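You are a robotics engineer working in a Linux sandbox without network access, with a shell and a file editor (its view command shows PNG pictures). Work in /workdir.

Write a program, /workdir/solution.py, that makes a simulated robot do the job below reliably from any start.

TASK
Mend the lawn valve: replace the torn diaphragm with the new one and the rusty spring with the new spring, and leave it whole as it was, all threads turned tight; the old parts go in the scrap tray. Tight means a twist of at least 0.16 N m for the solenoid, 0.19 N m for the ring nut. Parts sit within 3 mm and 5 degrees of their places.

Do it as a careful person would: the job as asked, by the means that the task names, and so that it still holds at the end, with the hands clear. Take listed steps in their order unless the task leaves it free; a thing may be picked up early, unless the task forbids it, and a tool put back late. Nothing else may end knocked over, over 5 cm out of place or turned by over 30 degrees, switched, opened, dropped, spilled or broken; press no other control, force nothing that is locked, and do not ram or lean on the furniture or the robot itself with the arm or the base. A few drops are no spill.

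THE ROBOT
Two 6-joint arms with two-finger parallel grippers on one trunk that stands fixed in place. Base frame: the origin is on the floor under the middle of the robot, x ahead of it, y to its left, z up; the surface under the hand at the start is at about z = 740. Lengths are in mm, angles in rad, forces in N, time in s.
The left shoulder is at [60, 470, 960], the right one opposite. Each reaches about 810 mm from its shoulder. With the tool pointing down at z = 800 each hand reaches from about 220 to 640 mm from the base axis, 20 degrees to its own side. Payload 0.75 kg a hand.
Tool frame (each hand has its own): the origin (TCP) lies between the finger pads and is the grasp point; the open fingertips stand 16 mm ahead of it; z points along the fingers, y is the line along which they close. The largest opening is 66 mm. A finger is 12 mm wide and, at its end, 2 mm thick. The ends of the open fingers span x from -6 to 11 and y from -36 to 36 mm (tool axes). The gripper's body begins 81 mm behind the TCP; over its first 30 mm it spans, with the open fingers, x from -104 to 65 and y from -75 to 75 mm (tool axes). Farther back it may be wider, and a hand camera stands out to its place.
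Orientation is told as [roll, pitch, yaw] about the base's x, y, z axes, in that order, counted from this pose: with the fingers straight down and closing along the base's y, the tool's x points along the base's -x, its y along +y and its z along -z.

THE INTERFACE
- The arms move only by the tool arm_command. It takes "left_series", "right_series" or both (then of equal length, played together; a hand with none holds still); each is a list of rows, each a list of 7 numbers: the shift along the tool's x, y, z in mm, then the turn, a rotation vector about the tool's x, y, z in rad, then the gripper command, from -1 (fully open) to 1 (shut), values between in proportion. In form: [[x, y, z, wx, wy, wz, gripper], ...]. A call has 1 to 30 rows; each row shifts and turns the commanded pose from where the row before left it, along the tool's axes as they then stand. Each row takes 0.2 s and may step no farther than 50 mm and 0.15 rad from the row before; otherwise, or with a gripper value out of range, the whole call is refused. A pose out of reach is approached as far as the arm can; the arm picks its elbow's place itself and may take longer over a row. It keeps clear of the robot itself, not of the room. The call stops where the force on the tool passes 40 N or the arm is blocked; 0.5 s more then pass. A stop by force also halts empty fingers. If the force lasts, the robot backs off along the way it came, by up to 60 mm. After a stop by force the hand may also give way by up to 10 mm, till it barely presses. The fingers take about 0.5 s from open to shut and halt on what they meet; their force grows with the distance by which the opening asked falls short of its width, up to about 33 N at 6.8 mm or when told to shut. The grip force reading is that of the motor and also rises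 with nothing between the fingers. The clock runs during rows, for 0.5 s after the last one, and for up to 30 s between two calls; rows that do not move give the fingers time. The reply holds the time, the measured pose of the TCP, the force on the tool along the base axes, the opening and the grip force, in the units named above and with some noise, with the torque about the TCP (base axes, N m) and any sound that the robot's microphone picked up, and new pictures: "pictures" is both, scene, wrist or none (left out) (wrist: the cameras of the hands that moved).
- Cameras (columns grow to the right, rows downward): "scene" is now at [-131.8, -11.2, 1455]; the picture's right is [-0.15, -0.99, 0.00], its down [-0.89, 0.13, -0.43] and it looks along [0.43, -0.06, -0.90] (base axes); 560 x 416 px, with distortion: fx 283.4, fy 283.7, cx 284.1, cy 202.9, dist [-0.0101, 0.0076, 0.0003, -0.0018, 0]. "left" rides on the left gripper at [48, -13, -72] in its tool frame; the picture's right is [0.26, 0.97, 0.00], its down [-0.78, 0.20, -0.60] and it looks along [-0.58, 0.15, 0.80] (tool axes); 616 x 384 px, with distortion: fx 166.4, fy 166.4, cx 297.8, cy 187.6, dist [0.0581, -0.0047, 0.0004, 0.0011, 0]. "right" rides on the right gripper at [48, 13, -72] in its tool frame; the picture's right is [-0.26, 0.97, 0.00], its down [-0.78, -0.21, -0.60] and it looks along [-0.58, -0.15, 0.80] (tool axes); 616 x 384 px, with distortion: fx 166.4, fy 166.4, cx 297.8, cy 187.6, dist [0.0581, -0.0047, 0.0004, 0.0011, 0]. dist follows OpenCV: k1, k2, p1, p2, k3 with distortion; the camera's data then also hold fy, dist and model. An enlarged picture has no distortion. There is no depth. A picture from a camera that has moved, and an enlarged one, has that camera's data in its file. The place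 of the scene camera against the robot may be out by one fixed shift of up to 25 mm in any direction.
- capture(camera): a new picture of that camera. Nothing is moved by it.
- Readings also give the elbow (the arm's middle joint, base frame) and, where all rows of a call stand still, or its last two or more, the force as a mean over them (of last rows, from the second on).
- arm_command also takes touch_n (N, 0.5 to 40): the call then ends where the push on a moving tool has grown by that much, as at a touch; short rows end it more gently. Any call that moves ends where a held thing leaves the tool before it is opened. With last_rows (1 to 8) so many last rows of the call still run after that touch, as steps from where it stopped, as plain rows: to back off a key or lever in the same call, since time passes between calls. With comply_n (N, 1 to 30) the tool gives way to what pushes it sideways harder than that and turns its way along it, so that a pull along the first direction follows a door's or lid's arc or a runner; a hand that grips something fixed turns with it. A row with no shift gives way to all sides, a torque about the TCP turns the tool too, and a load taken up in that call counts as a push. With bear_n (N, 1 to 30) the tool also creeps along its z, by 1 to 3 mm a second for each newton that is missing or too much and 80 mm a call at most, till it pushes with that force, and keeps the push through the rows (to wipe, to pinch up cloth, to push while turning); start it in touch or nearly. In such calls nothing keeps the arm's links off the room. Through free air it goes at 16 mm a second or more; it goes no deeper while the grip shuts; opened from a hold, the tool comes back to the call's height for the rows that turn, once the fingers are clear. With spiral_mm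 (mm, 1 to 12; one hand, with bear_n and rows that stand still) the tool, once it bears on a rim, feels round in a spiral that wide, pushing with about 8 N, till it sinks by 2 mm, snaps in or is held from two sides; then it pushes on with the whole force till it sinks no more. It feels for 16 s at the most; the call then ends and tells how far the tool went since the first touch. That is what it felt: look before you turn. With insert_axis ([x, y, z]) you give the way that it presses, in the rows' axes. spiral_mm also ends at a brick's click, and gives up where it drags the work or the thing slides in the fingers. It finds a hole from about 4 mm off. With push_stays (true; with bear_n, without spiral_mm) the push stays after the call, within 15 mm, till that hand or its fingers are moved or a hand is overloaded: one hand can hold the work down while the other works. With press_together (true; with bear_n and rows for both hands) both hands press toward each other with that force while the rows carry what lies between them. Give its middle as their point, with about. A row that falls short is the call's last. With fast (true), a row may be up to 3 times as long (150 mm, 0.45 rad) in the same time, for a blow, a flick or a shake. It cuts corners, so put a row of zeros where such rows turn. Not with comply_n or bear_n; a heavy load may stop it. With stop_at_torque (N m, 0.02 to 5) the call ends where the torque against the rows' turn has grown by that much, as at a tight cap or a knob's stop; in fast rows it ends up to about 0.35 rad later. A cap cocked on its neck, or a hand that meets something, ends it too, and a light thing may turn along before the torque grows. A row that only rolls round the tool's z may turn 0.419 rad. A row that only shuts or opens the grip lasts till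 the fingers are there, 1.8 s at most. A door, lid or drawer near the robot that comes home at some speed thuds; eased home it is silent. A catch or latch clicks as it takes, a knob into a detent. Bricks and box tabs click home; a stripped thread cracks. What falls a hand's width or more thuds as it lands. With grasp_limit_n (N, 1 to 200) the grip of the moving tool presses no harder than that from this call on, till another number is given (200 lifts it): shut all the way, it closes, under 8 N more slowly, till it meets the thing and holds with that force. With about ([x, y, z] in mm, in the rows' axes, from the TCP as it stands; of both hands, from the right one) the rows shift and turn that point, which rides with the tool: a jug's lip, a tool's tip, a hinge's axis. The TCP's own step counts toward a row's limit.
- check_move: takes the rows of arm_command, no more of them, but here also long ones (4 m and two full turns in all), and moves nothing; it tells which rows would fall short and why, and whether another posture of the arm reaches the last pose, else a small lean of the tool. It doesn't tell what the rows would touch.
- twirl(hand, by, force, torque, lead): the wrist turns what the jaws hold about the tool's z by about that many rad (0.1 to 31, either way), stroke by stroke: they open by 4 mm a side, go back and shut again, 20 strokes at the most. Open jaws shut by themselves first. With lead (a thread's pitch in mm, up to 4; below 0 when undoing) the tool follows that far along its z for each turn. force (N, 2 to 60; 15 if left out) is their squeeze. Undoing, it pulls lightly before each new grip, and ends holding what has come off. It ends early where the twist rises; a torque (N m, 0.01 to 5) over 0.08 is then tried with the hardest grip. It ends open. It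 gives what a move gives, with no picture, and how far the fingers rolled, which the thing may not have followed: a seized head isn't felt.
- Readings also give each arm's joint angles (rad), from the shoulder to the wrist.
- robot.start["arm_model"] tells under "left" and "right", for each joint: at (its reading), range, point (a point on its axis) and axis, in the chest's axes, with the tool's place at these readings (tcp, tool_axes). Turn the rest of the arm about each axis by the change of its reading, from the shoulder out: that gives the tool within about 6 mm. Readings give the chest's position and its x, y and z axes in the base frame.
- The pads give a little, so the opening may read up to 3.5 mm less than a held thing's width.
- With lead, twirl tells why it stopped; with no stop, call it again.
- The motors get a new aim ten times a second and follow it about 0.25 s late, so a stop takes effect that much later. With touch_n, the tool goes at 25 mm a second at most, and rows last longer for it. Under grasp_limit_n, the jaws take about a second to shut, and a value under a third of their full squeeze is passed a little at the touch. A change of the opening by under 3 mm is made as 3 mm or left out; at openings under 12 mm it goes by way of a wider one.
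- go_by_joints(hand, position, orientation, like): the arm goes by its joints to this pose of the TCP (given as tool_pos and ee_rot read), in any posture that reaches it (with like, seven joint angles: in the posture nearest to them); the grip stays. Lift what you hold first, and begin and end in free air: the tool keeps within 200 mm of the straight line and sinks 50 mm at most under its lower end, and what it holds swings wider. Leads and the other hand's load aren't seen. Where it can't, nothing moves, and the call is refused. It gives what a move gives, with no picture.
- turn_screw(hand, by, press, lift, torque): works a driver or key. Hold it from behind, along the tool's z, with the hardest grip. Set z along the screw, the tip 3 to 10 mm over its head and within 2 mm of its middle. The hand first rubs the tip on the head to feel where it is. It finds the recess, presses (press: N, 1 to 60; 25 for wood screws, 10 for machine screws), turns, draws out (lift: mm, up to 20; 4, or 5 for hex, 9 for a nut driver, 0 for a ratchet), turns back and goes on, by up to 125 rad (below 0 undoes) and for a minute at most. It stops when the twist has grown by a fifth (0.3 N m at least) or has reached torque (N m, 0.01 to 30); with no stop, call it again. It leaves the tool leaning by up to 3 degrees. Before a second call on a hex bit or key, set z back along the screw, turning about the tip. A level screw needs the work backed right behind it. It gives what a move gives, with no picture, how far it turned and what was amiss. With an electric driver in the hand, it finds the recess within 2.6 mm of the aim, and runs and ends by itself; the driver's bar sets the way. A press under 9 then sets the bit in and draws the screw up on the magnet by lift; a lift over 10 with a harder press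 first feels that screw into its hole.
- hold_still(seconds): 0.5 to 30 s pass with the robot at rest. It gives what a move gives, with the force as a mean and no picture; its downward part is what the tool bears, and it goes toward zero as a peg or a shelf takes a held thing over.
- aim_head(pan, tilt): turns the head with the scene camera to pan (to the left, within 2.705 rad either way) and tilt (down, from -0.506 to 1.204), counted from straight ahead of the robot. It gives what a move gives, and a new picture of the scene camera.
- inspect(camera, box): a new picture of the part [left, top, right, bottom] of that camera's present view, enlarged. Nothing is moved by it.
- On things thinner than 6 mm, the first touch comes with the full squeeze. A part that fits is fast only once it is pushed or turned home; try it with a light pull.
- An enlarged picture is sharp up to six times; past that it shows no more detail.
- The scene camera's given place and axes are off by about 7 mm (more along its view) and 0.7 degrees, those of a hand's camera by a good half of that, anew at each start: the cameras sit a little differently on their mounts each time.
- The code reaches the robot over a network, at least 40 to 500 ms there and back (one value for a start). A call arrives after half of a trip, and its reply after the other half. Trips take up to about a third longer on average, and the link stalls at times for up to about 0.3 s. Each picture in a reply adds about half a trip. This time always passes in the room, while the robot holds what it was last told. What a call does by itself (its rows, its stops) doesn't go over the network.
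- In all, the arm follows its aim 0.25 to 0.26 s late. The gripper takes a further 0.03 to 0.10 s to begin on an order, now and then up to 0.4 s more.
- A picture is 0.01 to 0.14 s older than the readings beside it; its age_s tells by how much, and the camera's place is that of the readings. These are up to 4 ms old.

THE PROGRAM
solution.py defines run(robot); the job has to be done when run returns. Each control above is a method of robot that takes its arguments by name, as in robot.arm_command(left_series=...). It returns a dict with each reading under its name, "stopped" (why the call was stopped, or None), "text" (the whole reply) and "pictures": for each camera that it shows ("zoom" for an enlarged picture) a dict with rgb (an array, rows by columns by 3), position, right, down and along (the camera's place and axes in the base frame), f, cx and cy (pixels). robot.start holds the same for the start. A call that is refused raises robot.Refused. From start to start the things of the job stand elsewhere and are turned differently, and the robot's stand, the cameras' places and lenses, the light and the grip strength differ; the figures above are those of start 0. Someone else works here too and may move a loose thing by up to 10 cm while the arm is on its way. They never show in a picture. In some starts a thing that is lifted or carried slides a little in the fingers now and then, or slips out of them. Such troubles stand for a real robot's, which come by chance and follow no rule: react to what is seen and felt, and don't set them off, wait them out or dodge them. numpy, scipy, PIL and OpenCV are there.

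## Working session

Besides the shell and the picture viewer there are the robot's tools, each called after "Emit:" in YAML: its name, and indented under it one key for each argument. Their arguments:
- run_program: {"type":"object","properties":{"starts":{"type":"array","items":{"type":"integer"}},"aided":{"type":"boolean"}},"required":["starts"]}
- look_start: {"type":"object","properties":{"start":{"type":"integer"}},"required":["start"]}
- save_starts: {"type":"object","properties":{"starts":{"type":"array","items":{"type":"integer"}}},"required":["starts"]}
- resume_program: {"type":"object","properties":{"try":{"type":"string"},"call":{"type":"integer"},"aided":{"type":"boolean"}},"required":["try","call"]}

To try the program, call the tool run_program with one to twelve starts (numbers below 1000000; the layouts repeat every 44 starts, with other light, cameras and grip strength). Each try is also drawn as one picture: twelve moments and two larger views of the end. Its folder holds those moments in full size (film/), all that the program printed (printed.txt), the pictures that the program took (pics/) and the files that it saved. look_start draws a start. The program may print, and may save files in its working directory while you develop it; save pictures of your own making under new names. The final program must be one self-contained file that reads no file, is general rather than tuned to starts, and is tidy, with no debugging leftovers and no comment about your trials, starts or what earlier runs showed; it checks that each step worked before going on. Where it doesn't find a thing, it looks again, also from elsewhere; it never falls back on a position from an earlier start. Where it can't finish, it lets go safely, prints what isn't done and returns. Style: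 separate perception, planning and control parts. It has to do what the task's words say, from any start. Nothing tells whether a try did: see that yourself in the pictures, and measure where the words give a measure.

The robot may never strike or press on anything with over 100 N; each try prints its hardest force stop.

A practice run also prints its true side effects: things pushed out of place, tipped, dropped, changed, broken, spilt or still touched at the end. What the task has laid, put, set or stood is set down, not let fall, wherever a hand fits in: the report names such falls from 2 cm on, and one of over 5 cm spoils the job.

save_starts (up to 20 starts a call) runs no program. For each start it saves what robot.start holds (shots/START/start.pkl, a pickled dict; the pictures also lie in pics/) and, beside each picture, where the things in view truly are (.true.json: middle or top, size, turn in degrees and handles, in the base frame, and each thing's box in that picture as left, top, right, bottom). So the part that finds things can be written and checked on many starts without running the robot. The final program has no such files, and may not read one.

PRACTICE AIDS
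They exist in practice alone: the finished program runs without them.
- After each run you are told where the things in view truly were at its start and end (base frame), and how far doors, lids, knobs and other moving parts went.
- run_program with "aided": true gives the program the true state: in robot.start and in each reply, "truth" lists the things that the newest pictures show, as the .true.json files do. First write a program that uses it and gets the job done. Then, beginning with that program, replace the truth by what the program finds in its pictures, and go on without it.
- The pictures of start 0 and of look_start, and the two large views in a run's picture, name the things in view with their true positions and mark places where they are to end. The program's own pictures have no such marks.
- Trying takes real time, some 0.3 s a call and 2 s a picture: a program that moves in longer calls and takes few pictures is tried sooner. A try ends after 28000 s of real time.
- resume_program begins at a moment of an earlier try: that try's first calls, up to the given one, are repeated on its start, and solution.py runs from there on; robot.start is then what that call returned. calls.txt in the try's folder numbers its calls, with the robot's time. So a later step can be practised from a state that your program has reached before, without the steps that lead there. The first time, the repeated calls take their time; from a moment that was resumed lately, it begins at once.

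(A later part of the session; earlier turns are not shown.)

```bash
cd /workdir && cat src/e_control.py
```

```text
# ======================================================================== control: one arm with its hand and camera

DECK = block([-400, -720, 0], [185, 720, 830])     # the robot's own body
PAD = np.array([2.0, 0.0, 11.0])                   # the point of the tool that a grip is centred on
Hold = namedtuple('Hold', 'part pose')             # a part in the fingers, with its pose in the tool's axes


class Trouble(Exception):
    """A step did not work."""


class Slip(Trouble):
    """A part has left the fingers above this place."""

    def __init__(self, part, place):
        super().__init__(f'the {part.name} slipped out of the fingers')
        self.part, self.place = part, place


class Chain:
    """Kinematics of one arm as its motors read it: waist, shoulder, elbow, forearm, wrist pitch, wrist roll.

    The arms are mirror images; sense makes their joints count alike."""
    JOINTS = [0, 1, 3, 4, 5, 6]

    def __init__(self, model, chest):
        mirror = np.sign(model['axis'][0][2])
        self.sense = np.array([mirror, 1, 1, mirror, 1, -mirror])
        self.zero = self.angles(model['at'])
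        self.limits = np.sort(np.array(model['range'])[self.JOINTS] * self.sense[:, None])
        self.points = chest.at(np.array(model['point'])[self.JOINTS])
        self.axes = unit(np.array(model['axis'])[self.JOINTS] * self.sense[:, None]) @ chest.R.T
        u, _, v = np.linalg.svd(np.array(model['tool_axes']).T)
        self.tool = chest @ Pose(model['tcp'], u @ v)
        self.shoulder = self.points[1]
        self.span = norm(self.points[2] - self.shoulder) + norm(self.points[4] - self.points[2])
        self.hand = norm(self.tool.p - self.points[4])

    def angles(self, readings):
        return np.array(readings)[self.JOINTS] * self.sense

    def forward(self, q):
        """The tool's pose and the joints' axes and points."""
        link, axes, points = Pose(np.zeros(3)), [], []
        for axis, point, rotation in zip(self.axes, self.points, turn(self.axes * (q - self.zero)[:, None])):
            axes.append(link.R @ axis)
            points.append(link.at(point))
            link = link @ Pose(point - rotation @ point, rotation)
        return link @ self.tool, np.array(axes), np.array(points)

    def jacobian(self, q):
        tool, axes, points = self.forward(q)
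        return np.hstack([np.cross(axes, tool.p - points), axes]).T

    def solve(self, goal, q, pose_at=None):
        """The joint angles near q that bring the tool (or what pose_at makes of the angles) to the goal."""
        scale = np.array([1, 1, 1, 200, 200, 200.0])
        for _ in range(50):
            pose = pose_at(q) if pose_at else self.forward(q)[0]
            miss = np.r_[goal.p - pose.p, turn_vector(goal.R @ pose.R.T)] * scale
            slope = self.jacobian(q) * scale[:, None]
            step = np.linalg.solve(slope.T @ slope + 4 * np.eye(6), slope.T @ miss)
            q = q + step * min(1.0, 0.3 / max(np.abs(step).max(), 1e-9))
            q[2] = max(q[2], 0.22)
            if np.abs(step).max() < 2e-5:
                break
        return q


class Link:
    """The robot, with its latest readings."""

    def __init__(self, robot):
        self.robot, self.readings = robot, robot.start

    def call(self, name, **arguments):
        reply = getattr(self.robot, name)(**arguments)
        if 'left_tool_pos' in reply:
            self.readings = reply
        return reply


class Head:
    """The scene camera; shift is the error of its place."""

    def __init__(self, link):
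        self.link, self.shift = link, np.zeros(3)
        self.picture = link.readings['pictures']['scene']

    def view_of(self, picture):
        view = View(picture, camera_pose(picture).shifted(self.shift))
        view.blockers = [DECK]
        return view

    def aim(self, pan, tilt):
        self.picture = self.link.call('aim_head', pan=pan, tilt=tilt)['pictures']['scene']
        return self.view_of(self.picture)

    def look(self, points, margin=2):
        box = box_around(self.view_of(self.picture), points, margin)
        return self.view_of(self.link.call('inspect', camera='scene', box=box)['pictures']['zoom'])


class Hand:
    """Poses given to and by a Hand are its readings, corrected by what its camera has seen."""
    # How far a joint's aim has to turn back before the joint follows, and how far it may lead the joint.
    SLACK = np.array([0.006, 0.022, 0.009, 0.005, 0.006, 0.009])
    LEAD = np.array([[-0.018, -0.05, -0.02, -0.03, -0.025, -0.025], [0.018, 0.022, 0.035, 0.03, 0.025, 0.025]])
    SPARE_REACH = 20.0     # nearer than this to its full stretch the arm cannot be steered finely
    ROLL_END = 2.75

    def __init__(self, link, side):
        self.link, self.side = link, side
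        start = link.readings
        self.chain = Chain(start['arm_model'][side], Pose(start['chest position'], np.array(start['chest axes']).T))
        self.raw_camera = start['pictures'][side]
        s = 1 if side == 'left' else -1
        self.nominal_mount = camera_pose({
            'position': [48.3, -12.8 * s, -72.4], 'right': [0.256 * s, 0.9667, 0],
            'down': [-0.7757, 0.2055 * s, -0.5968], 'along': [-0.5768, 0.1528 * s, 0.8024]})
        self.mount = self.nominal_mount
        self.camera_bias = self.read().p - (camera_pose(self.raw_camera) @ self.mount.inverse()).p
        self.twist = np.zeros(2)       # error of the read orientation about the forearm and the wrist's pitch axis
        self.shift = np.zeros(3)       # error of the read place
        self.opening = OPEN
        self.hold = None
        self.resync()

    # ---- state

    def reading(self, name):
        return self.link.readings[f'{self.side}_{name}']

    def read(self):
        return Pose(self.reading('tool_pos'), Rotation.from_euler('xyz', self.reading('ee_rot')).as_matrix() @ TOOL_DOWN)

    @property
    def width(self):
        return float(self.reading('gripper_width'))

    def joints(self, read=None):
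        return self.chain.solve(read or self.read(), self.chain.angles(self.reading('joint angles')))

    def pose_at(self, q):
        tool, axes, _ = self.chain.forward(q)
        return Pose(tool.p + self.shift, turn(self.twist @ axes[3:5]) @ tool.R)

    def pose(self):
        return self.pose_at(self.joints())

    def resync(self):
        """Start afresh from where the arm is, after the robot has set its aim by itself."""
        self.aim, self.way = self.joints(), np.zeros(6)

    def rebase(self):
        """In free air, tell the robot the aim outright: it cuts short without notice an aim that the arm cannot follow."""
        self.resync()
        pose, like = self.chain.forward(self.aim)[0], np.zeros(7)
        like[Chain.JOINTS] = self.aim * self.chain.sense
        try:
            self.link.call('go_by_joints', hand=self.side, position=pose.p.tolist(), like=like.tolist(),
                           orientation=Rotation.from_matrix(pose.R @ TOOL_DOWN).as_euler('xyz').tolist())
        except self.link.robot.Refused:
            pass

    def level_by(self, axis):
        """Correct the read orientation so that a direction, seen in a thing that stands upright, points up."""
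        axes = self.chain.forward(self.joints())[1][3:5]
        self.twist = self.twist + np.linalg.solve(axes[:, :2].T, turn_vector(swing(axis, UP))[:2])

    # ---- reach

    @property
    def shoulder(self):
        return self.chain.shoulder + self.shift

    def bearing(self, place):
        return float(np.arctan2(*(np.asarray(place) - self.shoulder)[1::-1]))

    def down(self, place, roll=0.0):
        """The tool pointing down at a place, the camera toward the shoulder unless rolled."""
        return Pose(place, pointing_down(self.bearing(place) + roll))

    def spare_reach(self, pose):
        outward = heading(self.bearing(pose.p))
        error = turn(self.twist @ [outward, np.cross(UP, outward)])
        return self.chain.span - norm(pose.p - self.chain.hand * error.T @ pose.axis - self.shoulder) - self.SPARE_REACH

    def within_reach(self, pose, point=PAD):
        """The pose, leaned outward about a point of the tool as little as the arm's length demands."""
        pivot, across = pose.at(point), np.cross(heading(self.bearing(pose.p)), UP)
        for lean in np.arange(0, 1.0, 0.005):
            rotation = turn(across * lean)
            leaned = Pose(pivot + rotation @ (pose.p - pivot), rotation @ pose.R)
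            if self.spare_reach(leaned) > 0:
                return leaned
        raise Trouble(f'the {self.side} hand cannot reach {np.round(pose.p)}')

    def joints_for(self, pose):
        q = self.joints()
        q[0] += wrap(self.bearing(pose.p) - self.bearing(self.pose_at(q).p))
        q = self.chain.solve(pose, q, self.pose_at)
        q[5] = wrap(q[5])
        return np.clip(q, self.chain.limits[:, 0] + 0.02, self.chain.limits[:, 1] - 0.02)

    def can_take(self, *poses):
        """Whether the arm gets through these poses in an easy posture, clear of the robot's own body."""
        rows, last = [], self.aim
        for pose in map(self.within_reach, poses):
            q = self.joints_for(pose)
            if norm(self.pose_at(q).p - pose.p) > 2 or abs(q[3]) > 1.4 or q[4] < 0.2 or abs(q[5]) > self.ROLL_END:
                return False
            rows, last = rows + self.rows_between(last, q, 150, 0.9), q
        return 'every row is in reach' in self.link.call('check_move', **{f'{self.side}_series': rows[:30]})

    # ---- moving

    def send(self, rows, may_stop=False, give=35, **options):
        for first in range(0, len(rows), 30):
            stopped = self.link.call('arm_command', **{f'{self.side}_series': rows[first:first + 30]}, **options)['stopped']
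            if first + 30 >= len(rows) and norm(self.chain.forward(self.aim)[0].p - self.read().p) > give:
                stopped = stopped or 'it fell short'
            if stopped:
                self.resync()
            if self.hold and self.width < self.hold.part.width - 5:
                part, self.hold = self.hold.part, None
                raise Slip(part, self.pose().p)
            if stopped and not may_stop:
                raise Trouble(f'the {self.side} arm was stopped: {stopped}')
            if stopped:
                return False
        return True

    def row(self, shift=(0, 0, 0), rotation=(0, 0, 0)):
        return [float(v) for v in (*shift, *rotation, np.clip(1 - 2 * self.opening / OPEN, -1, 1))]

    def rows_between(self, first, second, step, turn_step):
        """Rows along the straight line between the poses at two sets of joint angles."""
        start, end = self.chain.forward(first)[0], self.chain.forward(second)[0]
        turned = max(norm(turn_vector(start.R.T @ end.R)), 1.2 * abs(second[5] - first[5]), np.abs(second - first).max())
        count = int(max(norm(end.p - start.p) / step, turned / turn_step)) + 1
        rows, last = [], start
        for part in np.arange(1, count + 1) / count:
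            pose = Pose(start.p + part * (end.p - start.p), self.chain.forward(first + part * (second - first))[0].R)
            rows.append(self.row(last.local(pose.p), turn_vector(last.R.T @ pose.R)))
            last = pose
        return rows

    def rows_to(self, aim, step=30.0):
        rows, self.aim = self.rows_between(self.aim, aim, step, min(0.12, step / 150)), aim
        return rows

    def nudge(self, change, least=0.0015, step=30.0):
        """Turn the joints by so much from where they are, taking up each one's slack."""
        q, moving = self.joints(), np.abs(change) > least
        way = np.where(moving, np.sign(change), self.way)
        aim = q + np.clip(self.aim - q + (way - self.way) * self.SLACK / 2, *self.LEAD) + change * moving
        aim[2] = max(aim[2], 0.26)
        self.way = way
        self.send(self.rows_to(aim, step))

    def move(self, pose, step=30.0):
        self.nudge(self.joints_for(self.within_reach(pose)) - self.joints(), step=step)

    def roll(self, by, rate=0.4, **options):
        """Turn the tool about its own z, with the last joint alone."""
        count = int(abs(by) / rate) + 1
        self.aim = self.aim - [0, 0, 0, 0, 0, by]
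        return self.send([self.row(rotation=(0, 0, by / count))] * count, **options)

    def roll_to(self, angle):
        self.roll(self.aim[5] - angle)

    def screw_home(self, torque, step):
        """Turn what the fingers grip slowly till it is this tight or the wrist is at its end; tells whether it is tight."""
        while True:
            for _ in range(8):
                self.roll(step)
                if -self.pose().axis @ self.reading('moment') > torque:
                    return True
            if self.aim[5] < 0.05 - self.ROLL_END:
                return False
            self.roll(min(1.45, self.aim[5] + self.ROLL_END), 0.05, may_stop=True, stop_at_torque=0.15)

    def trim(self, miss, point):
        """Shift a point of the tool a little on the level with the wrist, whose joints stick least."""
        q = self.joints()
        _, axes, points = self.chain.forward(q)
        slope = np.cross(axes[3:5], self.pose_at(q).at(point) - self.shift - points[3:5])[:, :2].T
        self.nudge(np.r_[0, 0, 0, np.linalg.solve(slope, miss[:2]), 0], 0.0012, 10)

    def settle(self, pose, across=0.7, along=1.5, point=PAD):
        """Bring a point of the tool to where it is in this pose, within these bounds on the level and in height."""
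        pose = self.within_reach(pose, point)
        goal, wanted = self.joints_for(pose), pose.at(point)
        for attempt in range(18):
            now, ease = self.pose(), max(1.0, attempt / 7)
            miss = (wanted - now.at(point)) / ease
            placed = abs(miss[2]) < along and angle_between(pose.axis, now.axis) < 0.025 * ease
            if placed and norm(miss[:2]) < across:
                return
            if placed and norm(miss[:2]) < 4:
                self.trim(miss * ease, point)
            else:
                self.nudge(goal - self.joints(), 0.003, 12)
        raise Trouble(f'the {self.side} hand did not get within {np.round(wanted - self.pose().at(point), 1)} mm of its place')

    def lower(self, pose, point, steer=0.0):
        """Let a point of the tool down in short steps to where it is in this pose, or till something bears it.

        It is kept over that place for the first steer mm. Returns how far above it the point has stayed."""
        wanted, start, owed = pose.at(point), self.pose().at(point)[2], 0.0
        free_lead = self.aim - self.joints()
        for _ in range(40):
            before = self.pose().at(point)
            if before[2] - wanted[2] < 0.7 or owed > 6.5:
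                break
            steering = start - before[2] < steer and owed < 3
            if steering and apart(before, wanted) > 0.9:
                self.trim(wanted - before, point)
            here, step = self.pose(), min(3.0, before[2] - wanted[2] + 1)
            if owed < 1.5:
                free_lead = self.aim - self.joints()
            self.nudge(self.joints_for(self.within_reach(here.shifted(-UP * step), point)) - self.joints(), 0.0005, 10)
            owed = max(0.0, 0.8 * owed + step - (here.at(point) - self.pose().at(point))[2])
        if owed > 3:
            self.send(self.rows_to(self.joints() + free_lead, 10))
        return self.pose().at(point)[2] - wanted[2]

    def draw(self, by, point):
        """Slide what the fingers grip along the bench, however far the soft arm gives before it follows; then slacken."""
        start, lead = self.pose(), self.aim - self.joints()
        for pulled in np.arange(5, norm(by) + 70, 5):
            if (self.pose().at(point) - start.at(point)) @ unit(by) > norm(by) - 3:
                break
            self.send(self.rows_to(self.joints_for(start.shifted(unit(by) * pulled)) + lead, 10), give=90)
        moved = start.shifted((self.pose().at(point) - start.at(point)) * [1, 1, 0])
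        self.send(self.rows_to(self.joints_for(moved) + lead, 10))

    def grip(self, opening, force=None):
        """Move the fingers, with each joint's aim taken back to the middle of its slack, where it does not creep."""
        aim, self.way = self.aim - self.way * self.SLACK / 2, np.zeros(6)
        rows = self.rows_to(aim)
        self.opening = opening
        self.send(rows + [self.row()] * 2, **({'grasp_limit_n': force} if force else {}))
        return self.width

    # ---- seeing

    def look(self, points=None, margin=2):
        """A picture from the hand's camera: all it sees, or an enlargement of the part that holds these points."""
        if points is None:
            picture = self.link.call('capture', camera=self.side)['pictures'][self.side]
        else:
            box = box_around(View(self.raw_camera, self.pose() @ self.mount), points, margin)
            picture = self.link.call('inspect', camera=self.side, box=box)['pictures']['zoom']
        view = View(picture)
        view.joints = self.joints((view.camera @ self.nominal_mount.inverse()).shifted(self.camera_bias))
        return self.place_view(view)

    def place_view(self, view):
        """Set where one of its pictures was taken from, by all that the hand knows of its errors now."""
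        view.tool = self.pose_at(view.joints)
        view.camera = view.tool @ self.mount
        view.blockers = [hull.placed(view.tool) for hull in finger_hulls(self.width)] + [DECK]
        return view

    def calibrate(self):
        """Find how the camera sits on its mount from where it sees the fingertips."""
        view = self.look(self.pose().at(finger_shape(self.width)(None).points), margin=18)
        view.blockers = []
        found = fit_fingers(view, view.tool, self.width)
        if found.share > 0.85:
            self.mount = found.pose.inverse() @ view.camera
        return found.share > 0.85

    def sight_in(self, seen, true):
        """Turn the camera about the fingertips so that what it saw at one point of the tool's axes lies at another."""
        tips = UP * FINGER_END
        rotation = swing(seen - tips, true - tips)
        self.mount = Pose(tips - rotation @ tips, rotation) @ self.mount


def box_around(view, points, margin):
    """The part of a picture that holds the points, no smaller than what can be enlarged sharply."""
    pixels = view.project(points).reshape(-1, 2).clip(0, view.size - 1)
    low, high = pixels.min(0) - margin, pixels.max(0) + margin
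    half = np.minimum(np.maximum((high - low) / 2, view.size / 12), view.size / 2)
    middle = ((low + high) / 2).clip(half, view.size - half)
    return [int(round(v)) for v in (*(middle - half), *(middle + half))]
```

```bash
cd /workdir && cat src/f_plan.py dev/dbg.py dev/off.py dev/sub.py
```

```text
# ======================================================================== planning: grasps, releases and free places

UPRIGHT_REACH = 575.0     # from the shoulder, with the tool pointing straight down at the bench
LEANING_REACH = 690.0
LEANS = (0.0, -0.2, 0.2, -0.35, -0.5, -0.7, -0.9)     # of the tool against a part's axis; below 0 the camera dips


class Bench:
    """What is known of the work: the valve, the parts in it, the places of the loose ones, and where it is bare."""

    def __init__(self, valve):
        self.valve, self.tray = valve, None
        self.inside = [OLD_DIAPHRAGM, OLD_SPRING, BONNET]
        self.places = {}      # of the loose parts whose place is known
        self.hints = {}       # where to look first for the others
        self.spoilt = []      # places where setting down has failed
        self.undone = 0.0     # how far the ring nut is turned back from its seat
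        self.chart = Chart(self.level, 4.0)
        self.looks, self.sightings, self.redness = np.zeros((3,) + self.chart.points.shape[:2])

    @property
    def level(self):
        return self.valve.p[2]

    def in_valve(self, height):
        return self.valve.shifted(UP * height)

    @property
    def nut(self):
        """The ring nut, with the height at which it now sits."""
        return NUT._replace(seat=NUT.seat + np.clip(self.undone, 0, NUT_THREAD) * NUT_PITCH / (2 * np.pi))

    def forget(self, part, near):
        self.places.pop(part, None)
        self.inside = [thing for thing in self.inside if thing is not part]
        self.hints[part] = near

    def in_tray(self, place, margin=0):
        return bool((np.abs(self.tray.local(place)) < TRAY - margin)[:2].all())

    def note_bare(self, view):
        hue = self.chart.lay(view, wood_hue, np.nan)
        wood = np.isfinite(hue)
        if wood.sum() > 500:
            self.looks += self.chart.seen(view)
            self.sightings[wood] += 1
            self.redness[wood] += hue[wood] - np.median(hue[wood])

    @property
    def bare(self):
        """Where the bench's own wood has been seen; boards that lie on it are redder."""
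        redness = cv2.blur(self.redness, (5, 5)) / np.maximum(cv2.blur(self.sightings, (5, 5)), 0.1)
        boards = cv2.dilate(cv2.erode((redness > 0.06).astype(np.uint8), disc(6)), disc(10))
        return (self.sightings > 0.45 * self.looks) & (boards == 0)

    def obstacles(self, without):
        valve = [block(-PLATE * [1, 1, 0], PLATE), drum(27, 0, 64), PIPE_HULL] + (TOP_HULLS if BONNET in self.inside else [])
        parts = [hull for part, pose in self.places.items() if part is not without for hull in hulls_of(part, pose)]
        return [DECK] + [hull.placed(self.valve) for hull in valve] + parts

    def is_taken(self, place, part):
        """Whether what is seen at a place is known to be something other than this part."""
        if part in SPARES and part not in self.hints and self.in_tray(place):
            return True
        return any(apart(place, pose.p) < 0.8 * thing.radius for thing, pose in self.places.items())


def hand_points(opening):
    """Points all over the fingers and the gripper's body."""
    fingers = [[FINGER_MIDDLE + x, side * min(opening / 2 + y, 75), FINGER_END - back]
               for back in (0, 10, 20, 35, 50, 65, 80) for x in (-5.1 - 0.34 * back, 4.8 + 0.21 * back)
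               for y in (0.1 * back, 1.7 + 0.44 * back) for side in (-1, 1)]
    body = [[x, y, z] for x in np.linspace(-104, 65, 8) for y in np.linspace(-75, 75, 7) for z in (-81, -111)]
    return np.array(fingers + body + [[60, y, -62] for y in (-35, 0, 35)])


def crowding(tool, opening, obstacles, level):
    """A cost that grows as the hand comes near the bench or a thing on it, and is infinite where it would hit one."""
    points = tool.at(hand_points(opening))
    gap = min([hull.gap(points) for hull in obstacles] + [2 * (points[:, 2].min() - level) + 6])
    return np.inf if gap < 0 else max(0.0, 1 - gap / 20) ** 2 * 3


def awkwardness(hand, tool):
    """A cost for tilting and rolling the tool, infinite beyond the arm's reach."""
    roll = wrap(tool.yaw - hand.down(tool.p).yaw)
    short = max(0.0, 5 - hand.spare_reach(tool))
    return np.inf if short > 10 else angle_between(tool.axis, -UP) + 0.12 * abs(roll) + 0.05 * short


def hover(tool, part):
    """The pose from which the hand looks at a part and then comes down on it."""
    return tool.shifted(-tool.axis * (part.height - part.pinch + 30))


def gripping(part, pose, yaw=0.0, lean=0.0, pad=PAD):
    R = pose.R @ pointing_down(yaw) @ turn([0, lean, 0])
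    return Pose(pose.at(UP * part.pinch) - R @ pad, R)


def grasps(hand, bench, part, pose):
    """Tool poses that grip a loose part, with their costs, best first; a straight hold is worth most."""
    obstacles, middle, options = bench.obstacles(part), middle_of(part, pose), []
    level = min(bench.level, lowest(part, pose))
    axes = [pose.axis, -pose.axis] if part in SPRINGS and pose.tilt > 0.8 else [pose.axis]
    for axis in axes:
        R = tipped(angle_between(axis, UP), np.arctan2(axis[1], axis[0]))
        laid = Pose(middle - axis * part.height / 2, R)
        for lean in LEANS:
            for yaw in np.arange(24) * np.pi / 12:
                tool = gripping(part, laid, yaw, lean)
                cost = awkwardness(hand, tool) + (1 + 2 * abs(lean) if lean else 0)
                if np.isfinite(cost) and tool.axis[2] < -0.6:
                    cost += crowding(tool, part.opening, obstacles, level)
                    cost += 2 * DECK.hides((hover(tool, part) @ hand.mount).p, corners(middle, part.radius)).mean()
                    options.append((cost, tool))
    return sorted((option for option in options if np.isfinite(option[0])), key=lambda option: option[0])


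def releases(hand, bench, place):
    """Tool poses that stand the held part upright with its foot at a place, best first."""
    part, held = hand.hold
    tools = [Pose(place, turn(UP * yaw)) @ held.inverse() for yaw in np.arange(24) * np.pi / 12]
    costs = [awkwardness(hand, tool) + crowding(tool, part.opening, bench.obstacles(part), bench.level) for tool in tools]
    return [tools[i] for i in np.argsort(costs) if np.isfinite(costs[i])]


def across_pipe(hand, valve):
    """The yaw of the tool, against the valve's, at which its camera sees both ends of the valve's plate."""
    return min((-np.pi / 2, np.pi / 2), key=lambda yaw: abs(wrap(valve.yaw + yaw - hand.bearing(valve.p))))


def free_places(bench, part, setter, fetcher, other):
    """Places to set a part down, best first: roomy, handy for the hand that is to fetch it, and out of the way."""
    def distance_from(mask):
        return cv2.distanceTransform((~mask).astype(np.uint8), cv2.DIST_L2, 5) * bench.chart.cell

    points = bench.chart.points
    taken = cv2.morphologyEx((~bench.bare).astype(np.uint8), cv2.MORPH_OPEN, disc(3))
    maybe_tall = cv2.morphologyEx(taken, cv2.MORPH_OPEN, disc(18)).astype(bool) & (points[..., 0] > 260)
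    gaps = [distance_from(taken > 0), points[..., 0] - 215]
    gaps += [(np.abs(pose.local(points)) - size)[..., :2].max(-1) for pose, size in ((bench.valve, PLATE), (bench.tray, TRAY))]
    gaps += [apart(points, pose.p) - 1.5 * thing.radius - 10 for thing, pose in bench.places.items() if thing is not part]
    gaps += [apart(points, place) for place in bench.spoilt]
    room = np.min(gaps, 0) - max(part.opening / 2, part.radius)
    cost = 0.05 * apart(points, bench.valve.p) - np.minimum(room, 45)
    cost += 0.4 * np.maximum(0, 130 - distance_from(maybe_tall))
    cost += 0.3 * np.maximum(0, apart(points, fetcher.shoulder) - UPRIGHT_REACH + 10)
    cost += 0.3 * np.maximum(0, apart(points, setter.shoulder) - UPRIGHT_REACH + 15)
    cost += 0.3 * np.maximum(0, 270 - apart(points, setter.shoulder))
    if part is BONNET:
        cost += 0.5 * np.maximum(0, 155 - apart(points, bench.valve.p))
        cost += 0.1 * np.maximum(0, LEANING_REACH + 60 - apart(points, other.shoulder))
    farthest = LEANING_REACH if part in SCRAP else UPRIGHT_REACH + 5
    usable = (room > 8) & (apart(points, setter.shoulder) < UPRIGHT_REACH + 5) & (apart(points, fetcher.shoulder) < farthest)
    score = np.where(usable, 500 - cost, 0).astype(np.float32)
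    return [at_height(points[cell], bench.level) for cell in bench.chart.peaks(score, 1, 16)]


def tray_places(bench, hand):
    """Places on the tray's floor, best first: clear of what lies there, then near the hand's shoulder."""
    def cost(place):
        crowded = sum(max(0.0, thing.radius + 32 - apart(place, pose.p)) for thing, pose in bench.places.items())
        return crowded + 0.1 * apart(place, hand.shoulder)

    return sorted((bench.tray.at([x, y, TRAY_FLOOR]) for x, y in ((-30, 0), (30, 0), (0, -15), (0, 15))), key=cost)


def is_straight(hold):
    return angle_between(hold.pose.axis, -UP) < 0.14


# ---- development hooks
import pickle as _pk, os as _os, time as _time, traceback as _tb
from PIL import Image as _Im
np.set_printoptions(precision=1, suppress=True, linewidth=200)
class DBG: n=0; real=0; link=None; job=None; T={}; keep=True; depth=0
def say(*a):
    with open('log.txt','a') as f: print('[%4d %4.0f]'%(DBG.n, DBG.link.readings['time'] if DBG.link else 0)+' '*DBG.depth, *a, file=f)
_call=Link.call
def _c(self,name,**kw):
    DBG.link=self; DBG.n+=1
    DBG.real+=name!='check_move'
    try: r=_call(self,name,**kw)
    except Exception as e: say('REFUSED',name,str(e)[:200]); raise
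    if r.get('stopped'): say('STOPPED',name,r['stopped'])
    for l in r.get('text','').split('\n'):
        if 'heard' in l: say('SOUND',l)
    if name=='check_move' and 'every row is in reach' not in r: say('check_move:',r['text'][r['text'].find('('):][:70].replace('\n',' '))
    for t in r.get('truth',[]) or []:
        if 'centre' in t:
            k=t['name']
            if k=='diffuser': continue
            DBG.T[k]=t
    return r
Link.call=_c
def T(name):
    t=DBG.T.get({'bonnet':'valve bonnet','valve':'lawn valve body'}.get(name,name))
    return 'T%s y%s t%s'%([int(x) for x in t['centre']],t.get('yaw'),t.get('tilt')) if t else ''
def tl(axis): return np.degrees(turn_vector(swing(UP,axis))[:2])
def state(h,tag=''):
    p=h.pose(); say(tag,h.side,p.p,'tilt',tl(-p.axis),'w',h.width,h.reading('grip_force'),'F',np.array(h.reading('contact_force')),'M',h.reading('moment'),'lag',((h.aim-h.joints())*1000).round().astype(int),'q6 %.2f'%h.joints()[5])
def keep(view,name,items=(),scale=1):
    if not DBG.keep: return
    im=view.rgb.copy()
    for shape,pose in items:
        for p in trace(view,shape,pose)[1]: cv2.circle(im,tuple(np.round(p*16).astype(int)),14,(255,0,255),-1,cv2.LINE_AA,4)
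    name=name.replace(' ','_'); k=0
    while _os.path.exists(f'z_{DBG.n:04d}_{name}{k}.jpg'): k+=1
    _Im.fromarray(im).save(f'z_{DBG.n:04d}_{name}{k}.jpg',quality=88)
    _pk.dump(dict(rgb=cv2.imencode('.jpg',view.rgb,[1,95])[1],cam=(view.camera.p,view.camera.R),K=view.matrix,dist=view.dist,tool=(view.tool.p,view.tool.R) if hasattr(view,'tool') else None,blockers=[(b.normals,b.offsets) for b in view.blockers],poses=[(p.p,p.R) for s,p in items]),open(f'z_{DBG.n:04d}_{name}{k}.pkl','wb'))
def _wrapf(name,after):
    f=globals()[name]
    def g(*a,**k):
        r=f(*a,**k); after(r,*a,**k); return r
    globals()[name]=g
def _fp(r,views,part,guess,reach):
    say('fit_part',part.name,len(views),middle_of(part,r.pose),'d',middle_of(part,r.pose)-middle_of(part,guess),'tilt',tl(r.pose.axis),'share %.2f'%r.share,r.count,T(part.name))
    for v in views: keep(v,part.name,[(part.shape,r.pose),(part.shape,guess)][:1])
def _fh(r,view,part,held,width):
    say('fit_held',part.name,'pinch',r.pose.at(UP*part.pinch),'d',r.pose.at(UP*part.pinch)-held.at(UP*part.pinch),'lean %.1f was %.1f'%tuple(np.degrees(np.arctan2(p.axis[0],-p.axis[2])) for p in (r.pose,held)),'share %.2f'%r.share,r.count,'w',width,T(part.name))
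    keep(view,'held_'+part.name,[(squashed(part.shape,(width+.9)/STEM_WIDTH) if part in DIAPHRAGMS else part.shape,view.tool@r.pose)])
def _fl(r,view,guess,reach):
    say('plate',r.pose.p,'d',(r.pose.p-guess.p)[:2],'yaw %.1f'%np.degrees(r.pose.yaw),'share %.2f'%r.share,r.count,T('valve'))
    if r.share<0.75: keep(view,'plate',[(plate_shape,r.pose)])
def _fw(r,view,guess):
    say('whole',r.pose.p,'tilt',tl(r.pose.axis),'share %.2f'%r.share,T('valve'))
    if r.share<0.75: keep(view,'whole',[(whole_valve_shape,r.pose)])
def _pl(r,bench,part,*h):
    say('places',part.name,[p[:2].astype(int).tolist() for p in r[:4]])
    im=np.dstack([bench.bare*200]*3).astype(np.uint8)
    for k,p in enumerate(r[:4]): cv2.circle(im,(int((p[1]+760)/4),int((p[0]-120)/4)),6-k,(255,0,0),-1)
    _Im.fromarray(im[::-1,::-1]).save(f'z_{DBG.n:04d}_places.png')
_wrapf('fit_part',_fp); _wrapf('fit_held',_fh); _wrapf('fit_plate',_fl); _wrapf('fit_whole_valve',_fw); _wrapf('free_places',_pl)
def _wrapm(cls,name,after=None,quiet=False):
    f=getattr(cls,name)
    def g(self,*a,**k):
        if not quiet: say('>',name,*[getattr(x,'name',getattr(x,'side','')) for x in a])
        n=DBG.n; DBG.depth+=not quiet
        try: r=f(self,*a,**k)
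        except Trouble as e:
            if not getattr(e,'said',0): e.said=1; say('TROUBLE in',name,e)
            raise
        finally: DBG.depth-=not quiet
        if after: after(self,r,DBG.n-n,*a,**k)
        return r
    setattr(cls,name,g)
for _n in ('find_in_valve','find_tray','find_valve','introduce','take_out','insert','pick','set_down','unscrew_nut','lookouts'): _wrapm(Job,_n)
def _fs(r,views,part,seat):
    say('seated',part.name,'miss',middle_of(part,r.pose)-middle_of(part,seat),'share %.2f'%r.share,r.count,T(part.name),T('valve'))
    for v in views: keep(v,'seated_'+part.name,[(STEMS.get(part,part.shape),r.pose)])
_wrapf('fit_seated',_fs)
_wrapm(Hand,'screw_home',lambda s,r,n,*a: say('screw_home',r,n,'calls Mz',s.reading('moment')[2],'w',s.width,'q6 %.2f'%s.aim[5],'undone before %.2f'%DBG.job.bench.undone),True)
_wrapm(Job,'screw_down_nut',lambda s,r,n: say('nut down, undone %.2f'%s.bench.undone),True)
_wrapm(Job,'sight_worker',lambda s,r,n: say('sighted',s.bench.valve.p,'twist',np.degrees(s.worker.twist),'mount',s.worker.mount.p,np.degrees(turn_vector(s.worker.mount.R@s.worker.nominal_mount.R.T)),'dist %.0f'%apart(s.worker.shoulder,s.bench.valve.p)),True)
_wrapm(Job,'squeeze',lambda s,r,n,h,*a,**k: state(h,'gripped'),True)
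_wrapm(Job,'best_grasp',lambda s,r,n,h,part,o: say('grasp',h.side,r and (r.p,'tilt',tl(-r.axis),'roll %.1f'%wrap(r.yaw-h.down(r.p).yaw)),'cost %.2f'%o[0][0],n,'checks'),True)
_wrapm(Hand,'lower',lambda s,r,n,pose,point,**k: (say('lowered short %.1f in %d calls, off'%(r,n),(s.pose().at(point)-pose.at(point))[:2]),state(s)),True)
_wrapm(Hand,'draw',lambda s,r,n,by,pt: state(s,'drawn by %s in %d'%(by,n)),True)
_wrapm(Hand,'settle',lambda s,r,n,*a,**k: n>8 and say('settle took',n),True)
def snapshot(job,tag):
    nm=lambda p:p.name; P=lambda p:p and (p.p,p.R); b=job.bench
    st=dict(hands=[dict(twist=h.twist,shift=h.shift,mount=P(h.mount),aim=h.aim,way=h.way,opening=h.opening,bias=h.camera_bias,hold=h.hold and (h.hold.part.name,P(h.hold.pose))) for h in job.hands],
      out=[h.side for h in job.out],worker=job.worker.side,head=(job.head.shift,job.head.picture),valve=P(b.valve),tray=P(b.tray),inside=[p.name for p in b.inside],places={k.name:P(v) for k,v in b.places.items()},hints={k.name:v for k,v in b.hints.items()},undone=b.undone,bare=(b.looks,b.sightings,b.redness),n=DBG.n,start=DBG.start)
    _pk.dump(st,open(f'stash_{tag}.pkl','wb')); say('=== stash',tag,'at call',DBG.n)
def restore(robot,run,tag):
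    st=_pk.load(open(f'/workdir/runs/{run}/stash_{tag}.pkl','rb')); DBG.start=st['start']; now=robot.start
    class R: start=st['start']
    job=Job(R); job.link.robot=robot; job.link.readings=now; DBG.link=job.link; DBG.n=st['n']
    parts={p.name:p for p in (NUT,BONNET,*SPRINGS,*DIAPHRAGMS)}
    for h,d in zip(job.hands,st['hands']):
        h.twist,h.shift,h.mount,h.aim,h.way,h.opening,h.camera_bias=d['twist'],d['shift'],Pose(*d['mount']),d['aim'],d['way'],d['opening'],d['bias']
        h.hold=d['hold'] and Hold(parts[d['hold'][0]],Pose(*d['hold'][1]))
    job.out=[h for h in job.hands if h.side in st['out']]; job.worker=[h for h in job.hands if h.side==st['worker']][0]
    job.head.shift,job.head.picture=st['head']; b=job.bench=Bench(Pose(*st['valve'])); b.tray=st['tray'] and Pose(*st['tray'])
    b.inside=[parts[n] for n in st['inside']]; b.places={parts[k]:Pose(*v) for k,v in st['places'].items()}; b.looks,b.sightings,b.redness=st['bare']; b.hints={parts[k]:v for k,v in st['hints'].items()}; b.undone=st['undone']
    return job
def play(job,first=0,last=99):
    DBG.job=job
    try:
        for k,(name,action,*args) in enumerate(job.steps()):
            if first<=k<=last:
                say('#### step',k,name); job.see_through(action,*args); snapshot(job,k+1)
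        print('steps done at %.0f s, %d calls'%(job.link.readings['time'],DBG.n)); return True
    except Exception as e:
        say(_tb.format_exc()[-700:]); print('FAILED step',k,name,repr(e)[:150]); return False
def fresh(robot):
    DBG.start={k:v for k,v in robot.start.items()}; job=Job(robot); DBG.link=job.link; return job
def peek(job,tag,save=None,names=('ring nut','bonnet','valve')):
    h=job.worker; r=job.link.call('capture',camera=h.side); p=h.pose()
    say(tag,p.p,'w',h.width,'F',np.array(h.reading('contact_force')),'M',h.reading('moment'),'q6 %.3f'%h.joints()[5],'lag %.0f'%(1000*(h.aim-h.joints())[5]),*[T(n) for n in names])
    if save: _Im.fromarray(r['pictures'][h.side]['rgb']).save(save+'.png')
import glob,pickle,sys,os
exec(''.join(open(f).read() for f in sorted(glob.glob('/workdir/src/*.py'))))
exec(open('/workdir/dev/viz.py').read())
def load(f):
    if not os.path.exists(f): f=glob.glob('/workdir/runs/'+f+'*.pkl')[0]
    d=pickle.load(open(f,'rb')); K=d['K']
    if d['rgb'].ndim<3: d['rgb']=cv2.imdecode(d['rgb'],1)
    v=View(dict(rgb=d['rgb'],f=K[0,0],fy=K[1,1],cx=K[0,2],cy=K[1,2],dist=d['dist']),Pose(*d['cam']))
    v.blockers=[Hull(*b) for b in d['blockers']]; v.tool=Pose(*d['tool']) if d['tool'] else None; v.poses=[Pose(*p) for p in d['poses']]
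    return v
def ring_scan(views,poses,rs,zs,top=12,side=0):
    S=np.zeros((len(rs),len(zs)))
    for v,P in zip(views,poses):
        for i,r in enumerate(rs):
            for j,z in enumerate(zs):
                pts,px,n,c=trace(v,lambda eye: ring_edge(r,z,ANY,72,eye,side),P)
                if len(px)<8: continue
                d=np.linalg.norm(v.sample(px+0.8*n)-v.sample(px-0.8*n),axis=1); S[i,j]+=np.mean(np.tanh(d/25))/len(views)
    from scipy.ndimage import maximum_filter
    pk=np.argwhere((S==maximum_filter(S,5))); pk=sorted(pk,key=lambda k:-S[tuple(k)])[:top]
    return [(round(float(rs[i]),2),round(float(zs[j]),2),round(float(S[i,j]),2)) for i,j in pk]
def sub(f,a,b,n=1):
    s=open(f).read(); assert a in s,(f,a); open(f,'w').write(s.replace(a,b,n))
def between(f,a,b,new):
    s=open(f).read(); i=s.index(a); j=s.index(b,i) if b else len(s); open(f,'w').write(s[:i]+new+s[j:])
A,B,C,D,E,F,G=['/workdir/src/'+n for n in ('a_geometry.py','b_fit.py','c_shapes.py','d_find.py','e_control.py','f_plan.py','g_job.py')]
DBGF='/workdir/dev/dbg.py'
```

```bash
cd /workdir && sed -n 1,330p src/g_job.py
```

```text
# ======================================================================== control: the job

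NOMINAL_BENCH = 740.0
TRAVEL_HEIGHT = 190.0
ON_AXIS = PAD * [0, 0, 1]
# The twist to be read at the wrist (N m): well over what is asked, since the reading includes the joint's friction.
NUT_TORQUE = 0.6
SOLENOID_TORQUE = 0.38


class Job:
    def __init__(self, robot):
        self.link = Link(robot)
        self.head = Head(self.link)
        self.hands = [Hand(self.link, side) for side in ('left', 'right')]
        self.out = list(self.hands)       # the hands that are over the bench
        self.bench = self.worker = None

    @property
    def level(self):
        return self.bench.level if self.bench else NOMINAL_BENCH

    def other(self, hand):
        return self.hands[hand is self.hands[0]]

    def holder(self):
        return next((hand for hand in self.hands if hand.hold), None)

    # ---- getting about

    def rise(self, hand):
        here = hand.pose()
        if here.p[2] < self.level + TRAVEL_HEIGHT - 15:
            hand.move(Pose(at_height(here.p, self.level + TRAVEL_HEIGHT), here.R))

    def go_home(self, hand):
        if hand in self.out:
            self.rise(hand)
            hand.move(hand.down(np.array([300, hand.shoulder[1], self.level + 260])), step=42)
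            self.out.remove(hand)

    def travel(self, hand, tool, height=TRAVEL_HEIGHT):
        """Go over everything on the bench to above a pose."""
        self.go_home(self.other(hand))
        self.out = [hand]
        self.rise(hand)
        hand.move(Pose(at_height(tool.p, self.level + height), tool.R), step=30 if hand.hold else 42)

    def travel_toward(self, hand, place, height):
        """Go as near to above a place as the hand gets pointing down."""
        distance = np.clip(apart(place, hand.shoulder), 230, 555)
        self.travel(hand, hand.down(hand.shoulder + distance * heading(hand.bearing(place))), height)

    # ---- looking for things

    def look_round(self, hand, place):
        self.travel_toward(hand, place, 230)
        for angle in (0, 2.1, -2.1):
            hand.roll_to(angle)
            yield hand, [hand.look()]

    def lookouts(self, near=None):
        """Cameras, each with its pictures, from one viewpoint after another: near a place, from the head, then all over."""
        if near is not None:
            hand = min(self.hands, key=lambda h: apart(near, h.shoulder) - 100 * (h in self.out))
            yield from self.look_round(hand, near)
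        for hand in self.hands:
            self.go_home(hand)
        self.head.aim(0, 0.95)
        yield self.head, [self.head.look(corners([390, y, self.level], [240, 200, 0])) for y in (20, 400, -360)]
        for hand, side in zip(self.hands, (1, -1)):
            for x, y in ((250, 300), (270, 80), (450, 250), (330, 500)):
                yield from self.look_round(hand, np.array([x, y * side, 0]))

    def locate(self, part):
        """Make sure that it is known where a part is."""
        bench, near = self.bench, self.bench.hints.get(part)
        if part in bench.places or part in bench.inside or self.holder():
            return
        if near is not None and apart(near, bench.valve.p) < 90 and self.find_in_valve(part):
            return
        for eye, views in self.lookouts(near):
            for place in [p for p in patches(views, part, self.level) if not bench.is_taken(p, part)][:3 * len(views)]:
                if self.find_at(eye, part, Pose(place)):
                    return
        raise Trouble(f'the {part.name} is nowhere to be seen')

    def find_at(self, eye, part, guess):
        view = eye.look(corners(middle_of(part, guess), part.radius + 22))
        found = fit_part([view], part, guess, 18)
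        if is_convincing(view, part, found):
            self.bench.places[part] = grounded(view, part, found.pose, self.level)
        return part in self.bench.places

    def find_in_valve(self, part):
        """Look into the valve from two sides for a part that sits in its seat or lies awry on the valve."""
        hand = self.worker
        hand.opening = part.opening
        if hand not in self.out or apart(hand.pose().p, self.bench.valve.p) > 15:
            self.over_valve(part)
        hand.move(hover(self.at_valve(part, part.seat + 5), part), step=15)
        self.recheck_valve()
        seat = self.bench.in_valve(part.seat)
        views = self.two_looks(hand, part, seat, -np.copysign(1.6, hand.aim[5]))
        if fit_seated(views, part, seat).share > 0.4:
            self.bench.inside.append(part)
            return True
        found = fit_part(views, part, seat.shifted(UP * 8), 16)
        if found.share > 0.5:
            self.bench.places[part] = found.pose
        return found.share > 0.5

    def find_tray(self):
        for _, views in self.lookouts(self.bench.tray and self.bench.tray.p):
            for view in views:
                for tray in oblongs(view, red, TRAY, self.level):
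                    if view.sees(tray.at(corners(0, TRAY * [1, 1, 0]))).mean() > 0.7:
                        self.bench.tray = tray
                        return
        raise Trouble('the scrap tray is nowhere to be seen')

    def find_valve(self):
        for eye, views in self.lookouts(self.bench.valve.p):
            for guess in [guess for view in views for guess in oblongs(view, grey, PLATE, self.level)[:2]]:
                if apart(guess.p, self.bench.valve.p) < 220:
                    found = fit_plate(eye.look(guess.at(corners(0, PLATE + 20))), guess, 20)
                    if found.share > 0.6:
                        self.bench.valve = found.pose
                        return
        raise Trouble('the valve is nowhere to be seen')

    # ---- getting its bearings

    def whole_valve_from(self, eye, guesses):
        for guess in guesses:
            found = fit_whole_valve(eye.look(guess.at(corners(UP * 30, PLATE + [35, 35, 25]))), guess)
            if found.share > 0.65 and found.pose.tilt < 0.2:
                return found.pose
        return None

    def valve_in_scene(self):
        for pan, tilt in ((0, 0.95), (0, 0.7), (0.4, 0.95), (-0.4, 0.95)):
            valve = self.whole_valve_from(self.head, oblongs(self.head.aim(pan, tilt), grey, PLATE, self.level)[:3])
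            if valve:
                return valve
        raise Trouble('the valve is nowhere to be seen')

    def introduce(self, hand, guess):
        """Let a hand find its camera's mount from its fingers, and its tilt from the valve. Returns the valve as it sees it."""
        self.travel_toward(hand, guess.p, 230)
        calibrated = False
        for angle in (0, 0.8, -0.8, 1.6, -1.6):
            hand.roll_to(angle)
            calibrated = calibrated or hand.calibrate()
            valve = calibrated and (self.whole_valve_from(hand, [guess])
                                    or self.whole_valve_from(hand, oblongs(hand.look(), grey, PLATE, self.level)[:2]))
            if valve:
                seen = hand.pose().inverse() @ valve
                hand.level_by(valve.axis)
                return upright(hand.pose() @ seen)
        raise Trouble(f'the {hand.side} hand cannot make out ' + ('the valve' if calibrated else 'its fingers'))

    def get_bearings(self):
        for hand in self.hands:
            self.go_home(hand)
        in_scene = guess = self.valve_in_scene()
        self.bench = None
        for hand in sorted(self.hands, key=lambda h: apart(h.shoulder, in_scene.p)):
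            valve = self.introduce(hand, upright(guess))
            self.bench = self.bench or Bench(valve)
            guess = self.bench.valve
            hand.shift = hand.shift + guess.p - valve.p
            for angle in (0, 2.1, -2.1):
                hand.roll_to(angle)
                self.bench.note_bare(hand.look())
        self.head.shift = self.head.shift + guess.p - in_scene.p
        left, right = (apart(hand.shoulder, guess.p) for hand in self.hands)
        self.worker = self.hands[bool(left > UPRIGHT_REACH and right < left)]
        return True

    def sight_worker(self):
        """Refine the working hand's tilt and camera from two pictures of the valve taken half a turn apart."""
        hand, bench = self.worker, self.bench
        self.over_valve(BONNET)
        hand.move(self.at_valve(BONNET, VALVE_HEIGHT + 24 - BONNET.pinch, ON_AXIS))
        angle = np.clip(hand.aim[5] % np.pi, 0.45, 2.7)
        views = []
        for roll in sorted((angle, angle - np.pi), key=lambda a: abs(a - hand.aim[5])):
            hand.roll_to(roll)
            views.append(hand.look(bench.valve.at(np.vstack([corners(0, PLATE + 8), UP * (VALVE_HEIGHT + 25)]))))
        plates = [fit([view], plate_shape, bench.valve, (6, 3, 1.5, 1.5), 20, 0.1, 0.1) for view in views]
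        if min(plate.share for plate in plates) < 0.6:
            raise Trouble('the valve is not where it was')
        seen = views[0].tool.inverse() @ Pose((plates[0].pose.p + plates[1].pose.p) / 2, plates[0].pose.R)
        hand.level_by(plates[0].pose.axis + plates[1].pose.axis)
        views = [hand.place_view(view) for view in views]
        cap = fit(views, cap_shape, upright(views[0].tool @ seen), (4, 2, 0.8), 10, 1e-4)
        places = [fit_plate(view, cap.pose, 4).pose.p for view in views]
        middle = np.mean(places, 0)
        if cap.share < 0.6 or apart(middle, cap.pose.p) > 3:
            raise Trouble('the solenoid is not where it belongs')
        hand.sight_in(np.mean([view.tool.local(p) for view, p in zip(views, places)], 0),
                      np.mean([view.tool.local(middle) for view in views], 0))
        bench.valve = Pose(middle, cap.pose.R)

    def draw_near(self):
        """Slide the valve a little toward the working arm where that would have to stretch for it."""
        hand = self.worker
        self.sight_worker()
        short = -hand.spare_reach(self.at_valve(NUT, NUT.seat, ON_AXIS))
        if short > -5:
            hand.opening = OPEN
            tool = hand.down(self.bench.valve.at(UP * (NUT.seat + NUT.pinch) + ON_AXIS))
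            hand.move(tool.shifted(UP * 60))
            hand.settle(tool.shifted(UP * 22), 1.2, 2.5, ON_AXIS)
            hand.settle(tool, 1.0, 2.0, ON_AXIS)
            self.squeeze(hand, NUT)
            before = hand.pose().at(ON_AXIS)
            hand.draw(-heading(hand.bearing(tool.p)) * min(short + 20, 36), ON_AXIS)
            self.bench.valve = self.bench.valve.shifted((hand.pose().at(ON_AXIS) - before) * [1, 1, 0])
            hand.grip(OPEN)
            self.sight_worker()
        return True

    def take_stock(self):
        self.find_tray()
        for part in SPARES:
            self.locate(part)
        return True

    # ---- at the valve

    def at_valve(self, part, height, pad=PAD):
        """The working hand's pose with the part, held or to be gripped, upright at this height on the valve's axis."""
        hand, valve = self.worker, self.bench.in_valve(height)
        if hand.hold:
            return Pose(valve.p, valve.R @ turn(UP * across_pipe(hand, valve))) @ hand.hold.pose.inverse()
        return gripping(part, valve, across_pipe(hand, valve), pad=pad)

    def see_valve(self, reach=5):
        """Look at the valve's plate from where the working hand is; tells whether it is still about there."""
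        hand = self.worker
        view = hand.look(self.bench.valve.at(corners(0, PLATE + reach + 4)))
        if hand.hold:
            view.blockers += hulls_of(hand.hold.part, view.tool @ hand.hold.pose)
        found = fit_plate(view, self.bench.valve, reach)
        if found.share > 0.6:
            self.bench.valve = found.pose
        return found.share > 0.6

    def recheck_valve(self):
        if not self.see_valve():
            raise Trouble('the valve is not where it was')

    def over_valve(self, part):
        for _ in range(3):
            self.travel(self.worker, self.at_valve(part, 0))
            if self.see_valve(10):
                return
            self.find_valve()
        raise Trouble('the valve cannot be made out from above')

    def close_in(self, part, pad=PAD):
        """Bring the open fingers round a part that sits in the valve."""
        hand = self.worker
        hand.opening = part.opening
        self.over_valve(part)
        hand.move(self.at_valve(part, part.seat + part.height - part.pinch + 20, pad))
        self.recheck_valve()
        hand.settle(self.at_valve(part, part.seat + part.height - part.pinch + 9, pad), 1.2, 2.5, pad)
        hand.settle(self.at_valve(part, part.seat, pad), 0.8, 1.5, pad)

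    def squeeze(self, hand, part, force=None):
        if abs(hand.grip(0, force or part.force) - part.width) > 3.5:
            width = hand.width
            hand.grip(part.opening)
            raise Trouble(f'the fingers closed to {width:.0f} mm, not on the {part.name}')

    def take_out(self, part):
        hand, bench = self.worker, self.bench
        self.close_in(part)
        bench.forget(part, bench.valve.p)
        self.squeeze(hand, part)
        self.note_hold(hand, part, bench.in_valve(part.seat))
        here = hand.pose()
        for rise in np.arange(10, part.entry - part.seat + 20, 10):
            hand.move(here.shifted(UP * rise), step=12)
            if hand.pose().p[2] - here.p[2] < rise - 14:
                hand.move(here, step=12)
                self.let_go(hand)
                bench.forget(part, bench.valve.p)
                bench.undone -= 4 * (part is BONNET)
                raise Trouble(f'the {part.name} does not come out')
        self.rise(hand)
        self.check_hold(hand)

    def grip_to_turn(self, part, angle):
        """Open round a threaded part, centre on it, turn the empty hand to where a stroke begins, and grip."""
        hand = self.worker

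        def centre():
            R = hand.pose().R
            R = swing(R[:, 2], -UP) @ R
            hand.settle(Pose(self.bench.valve.at(UP * (part.seat + part.pinch)) - R @ ON_AXIS, R), 0.7, 1.5, ON_AXIS)

        if hand.opening < part.opening:
            hand.grip(part.opening)
            centre()
            hand.roll_to(hand.joints_for(self.at_valve(part, part.seat, ON_AXIS))[5])
            self.recheck_valve()
            centre()
        hand.roll_to(angle)
        centre()
        self.squeeze(hand, part)

    def turn_nut(self, action, *arguments, **options):
        """Let the hand that grips the nut do a turning action, and count how far it turns."""
        before = self.worker.joints()[5]
        result = action(*arguments, **options)
        self.bench.undone += self.worker.joints()[5] - before
        return result

    def unscrew_nut(self):
        hand, bench = self.worker, self.bench
        self.close_in(bench.nut, ON_AXIS)
        while bench.undone < NUT_THREAD + 1.5:
            self.grip_to_turn(bench.nut, -hand.ROLL_END)
            if not self.turn_nut(hand.roll, -2 * hand.ROLL_END, may_stop=True, stop_at_torque=0.8):
```

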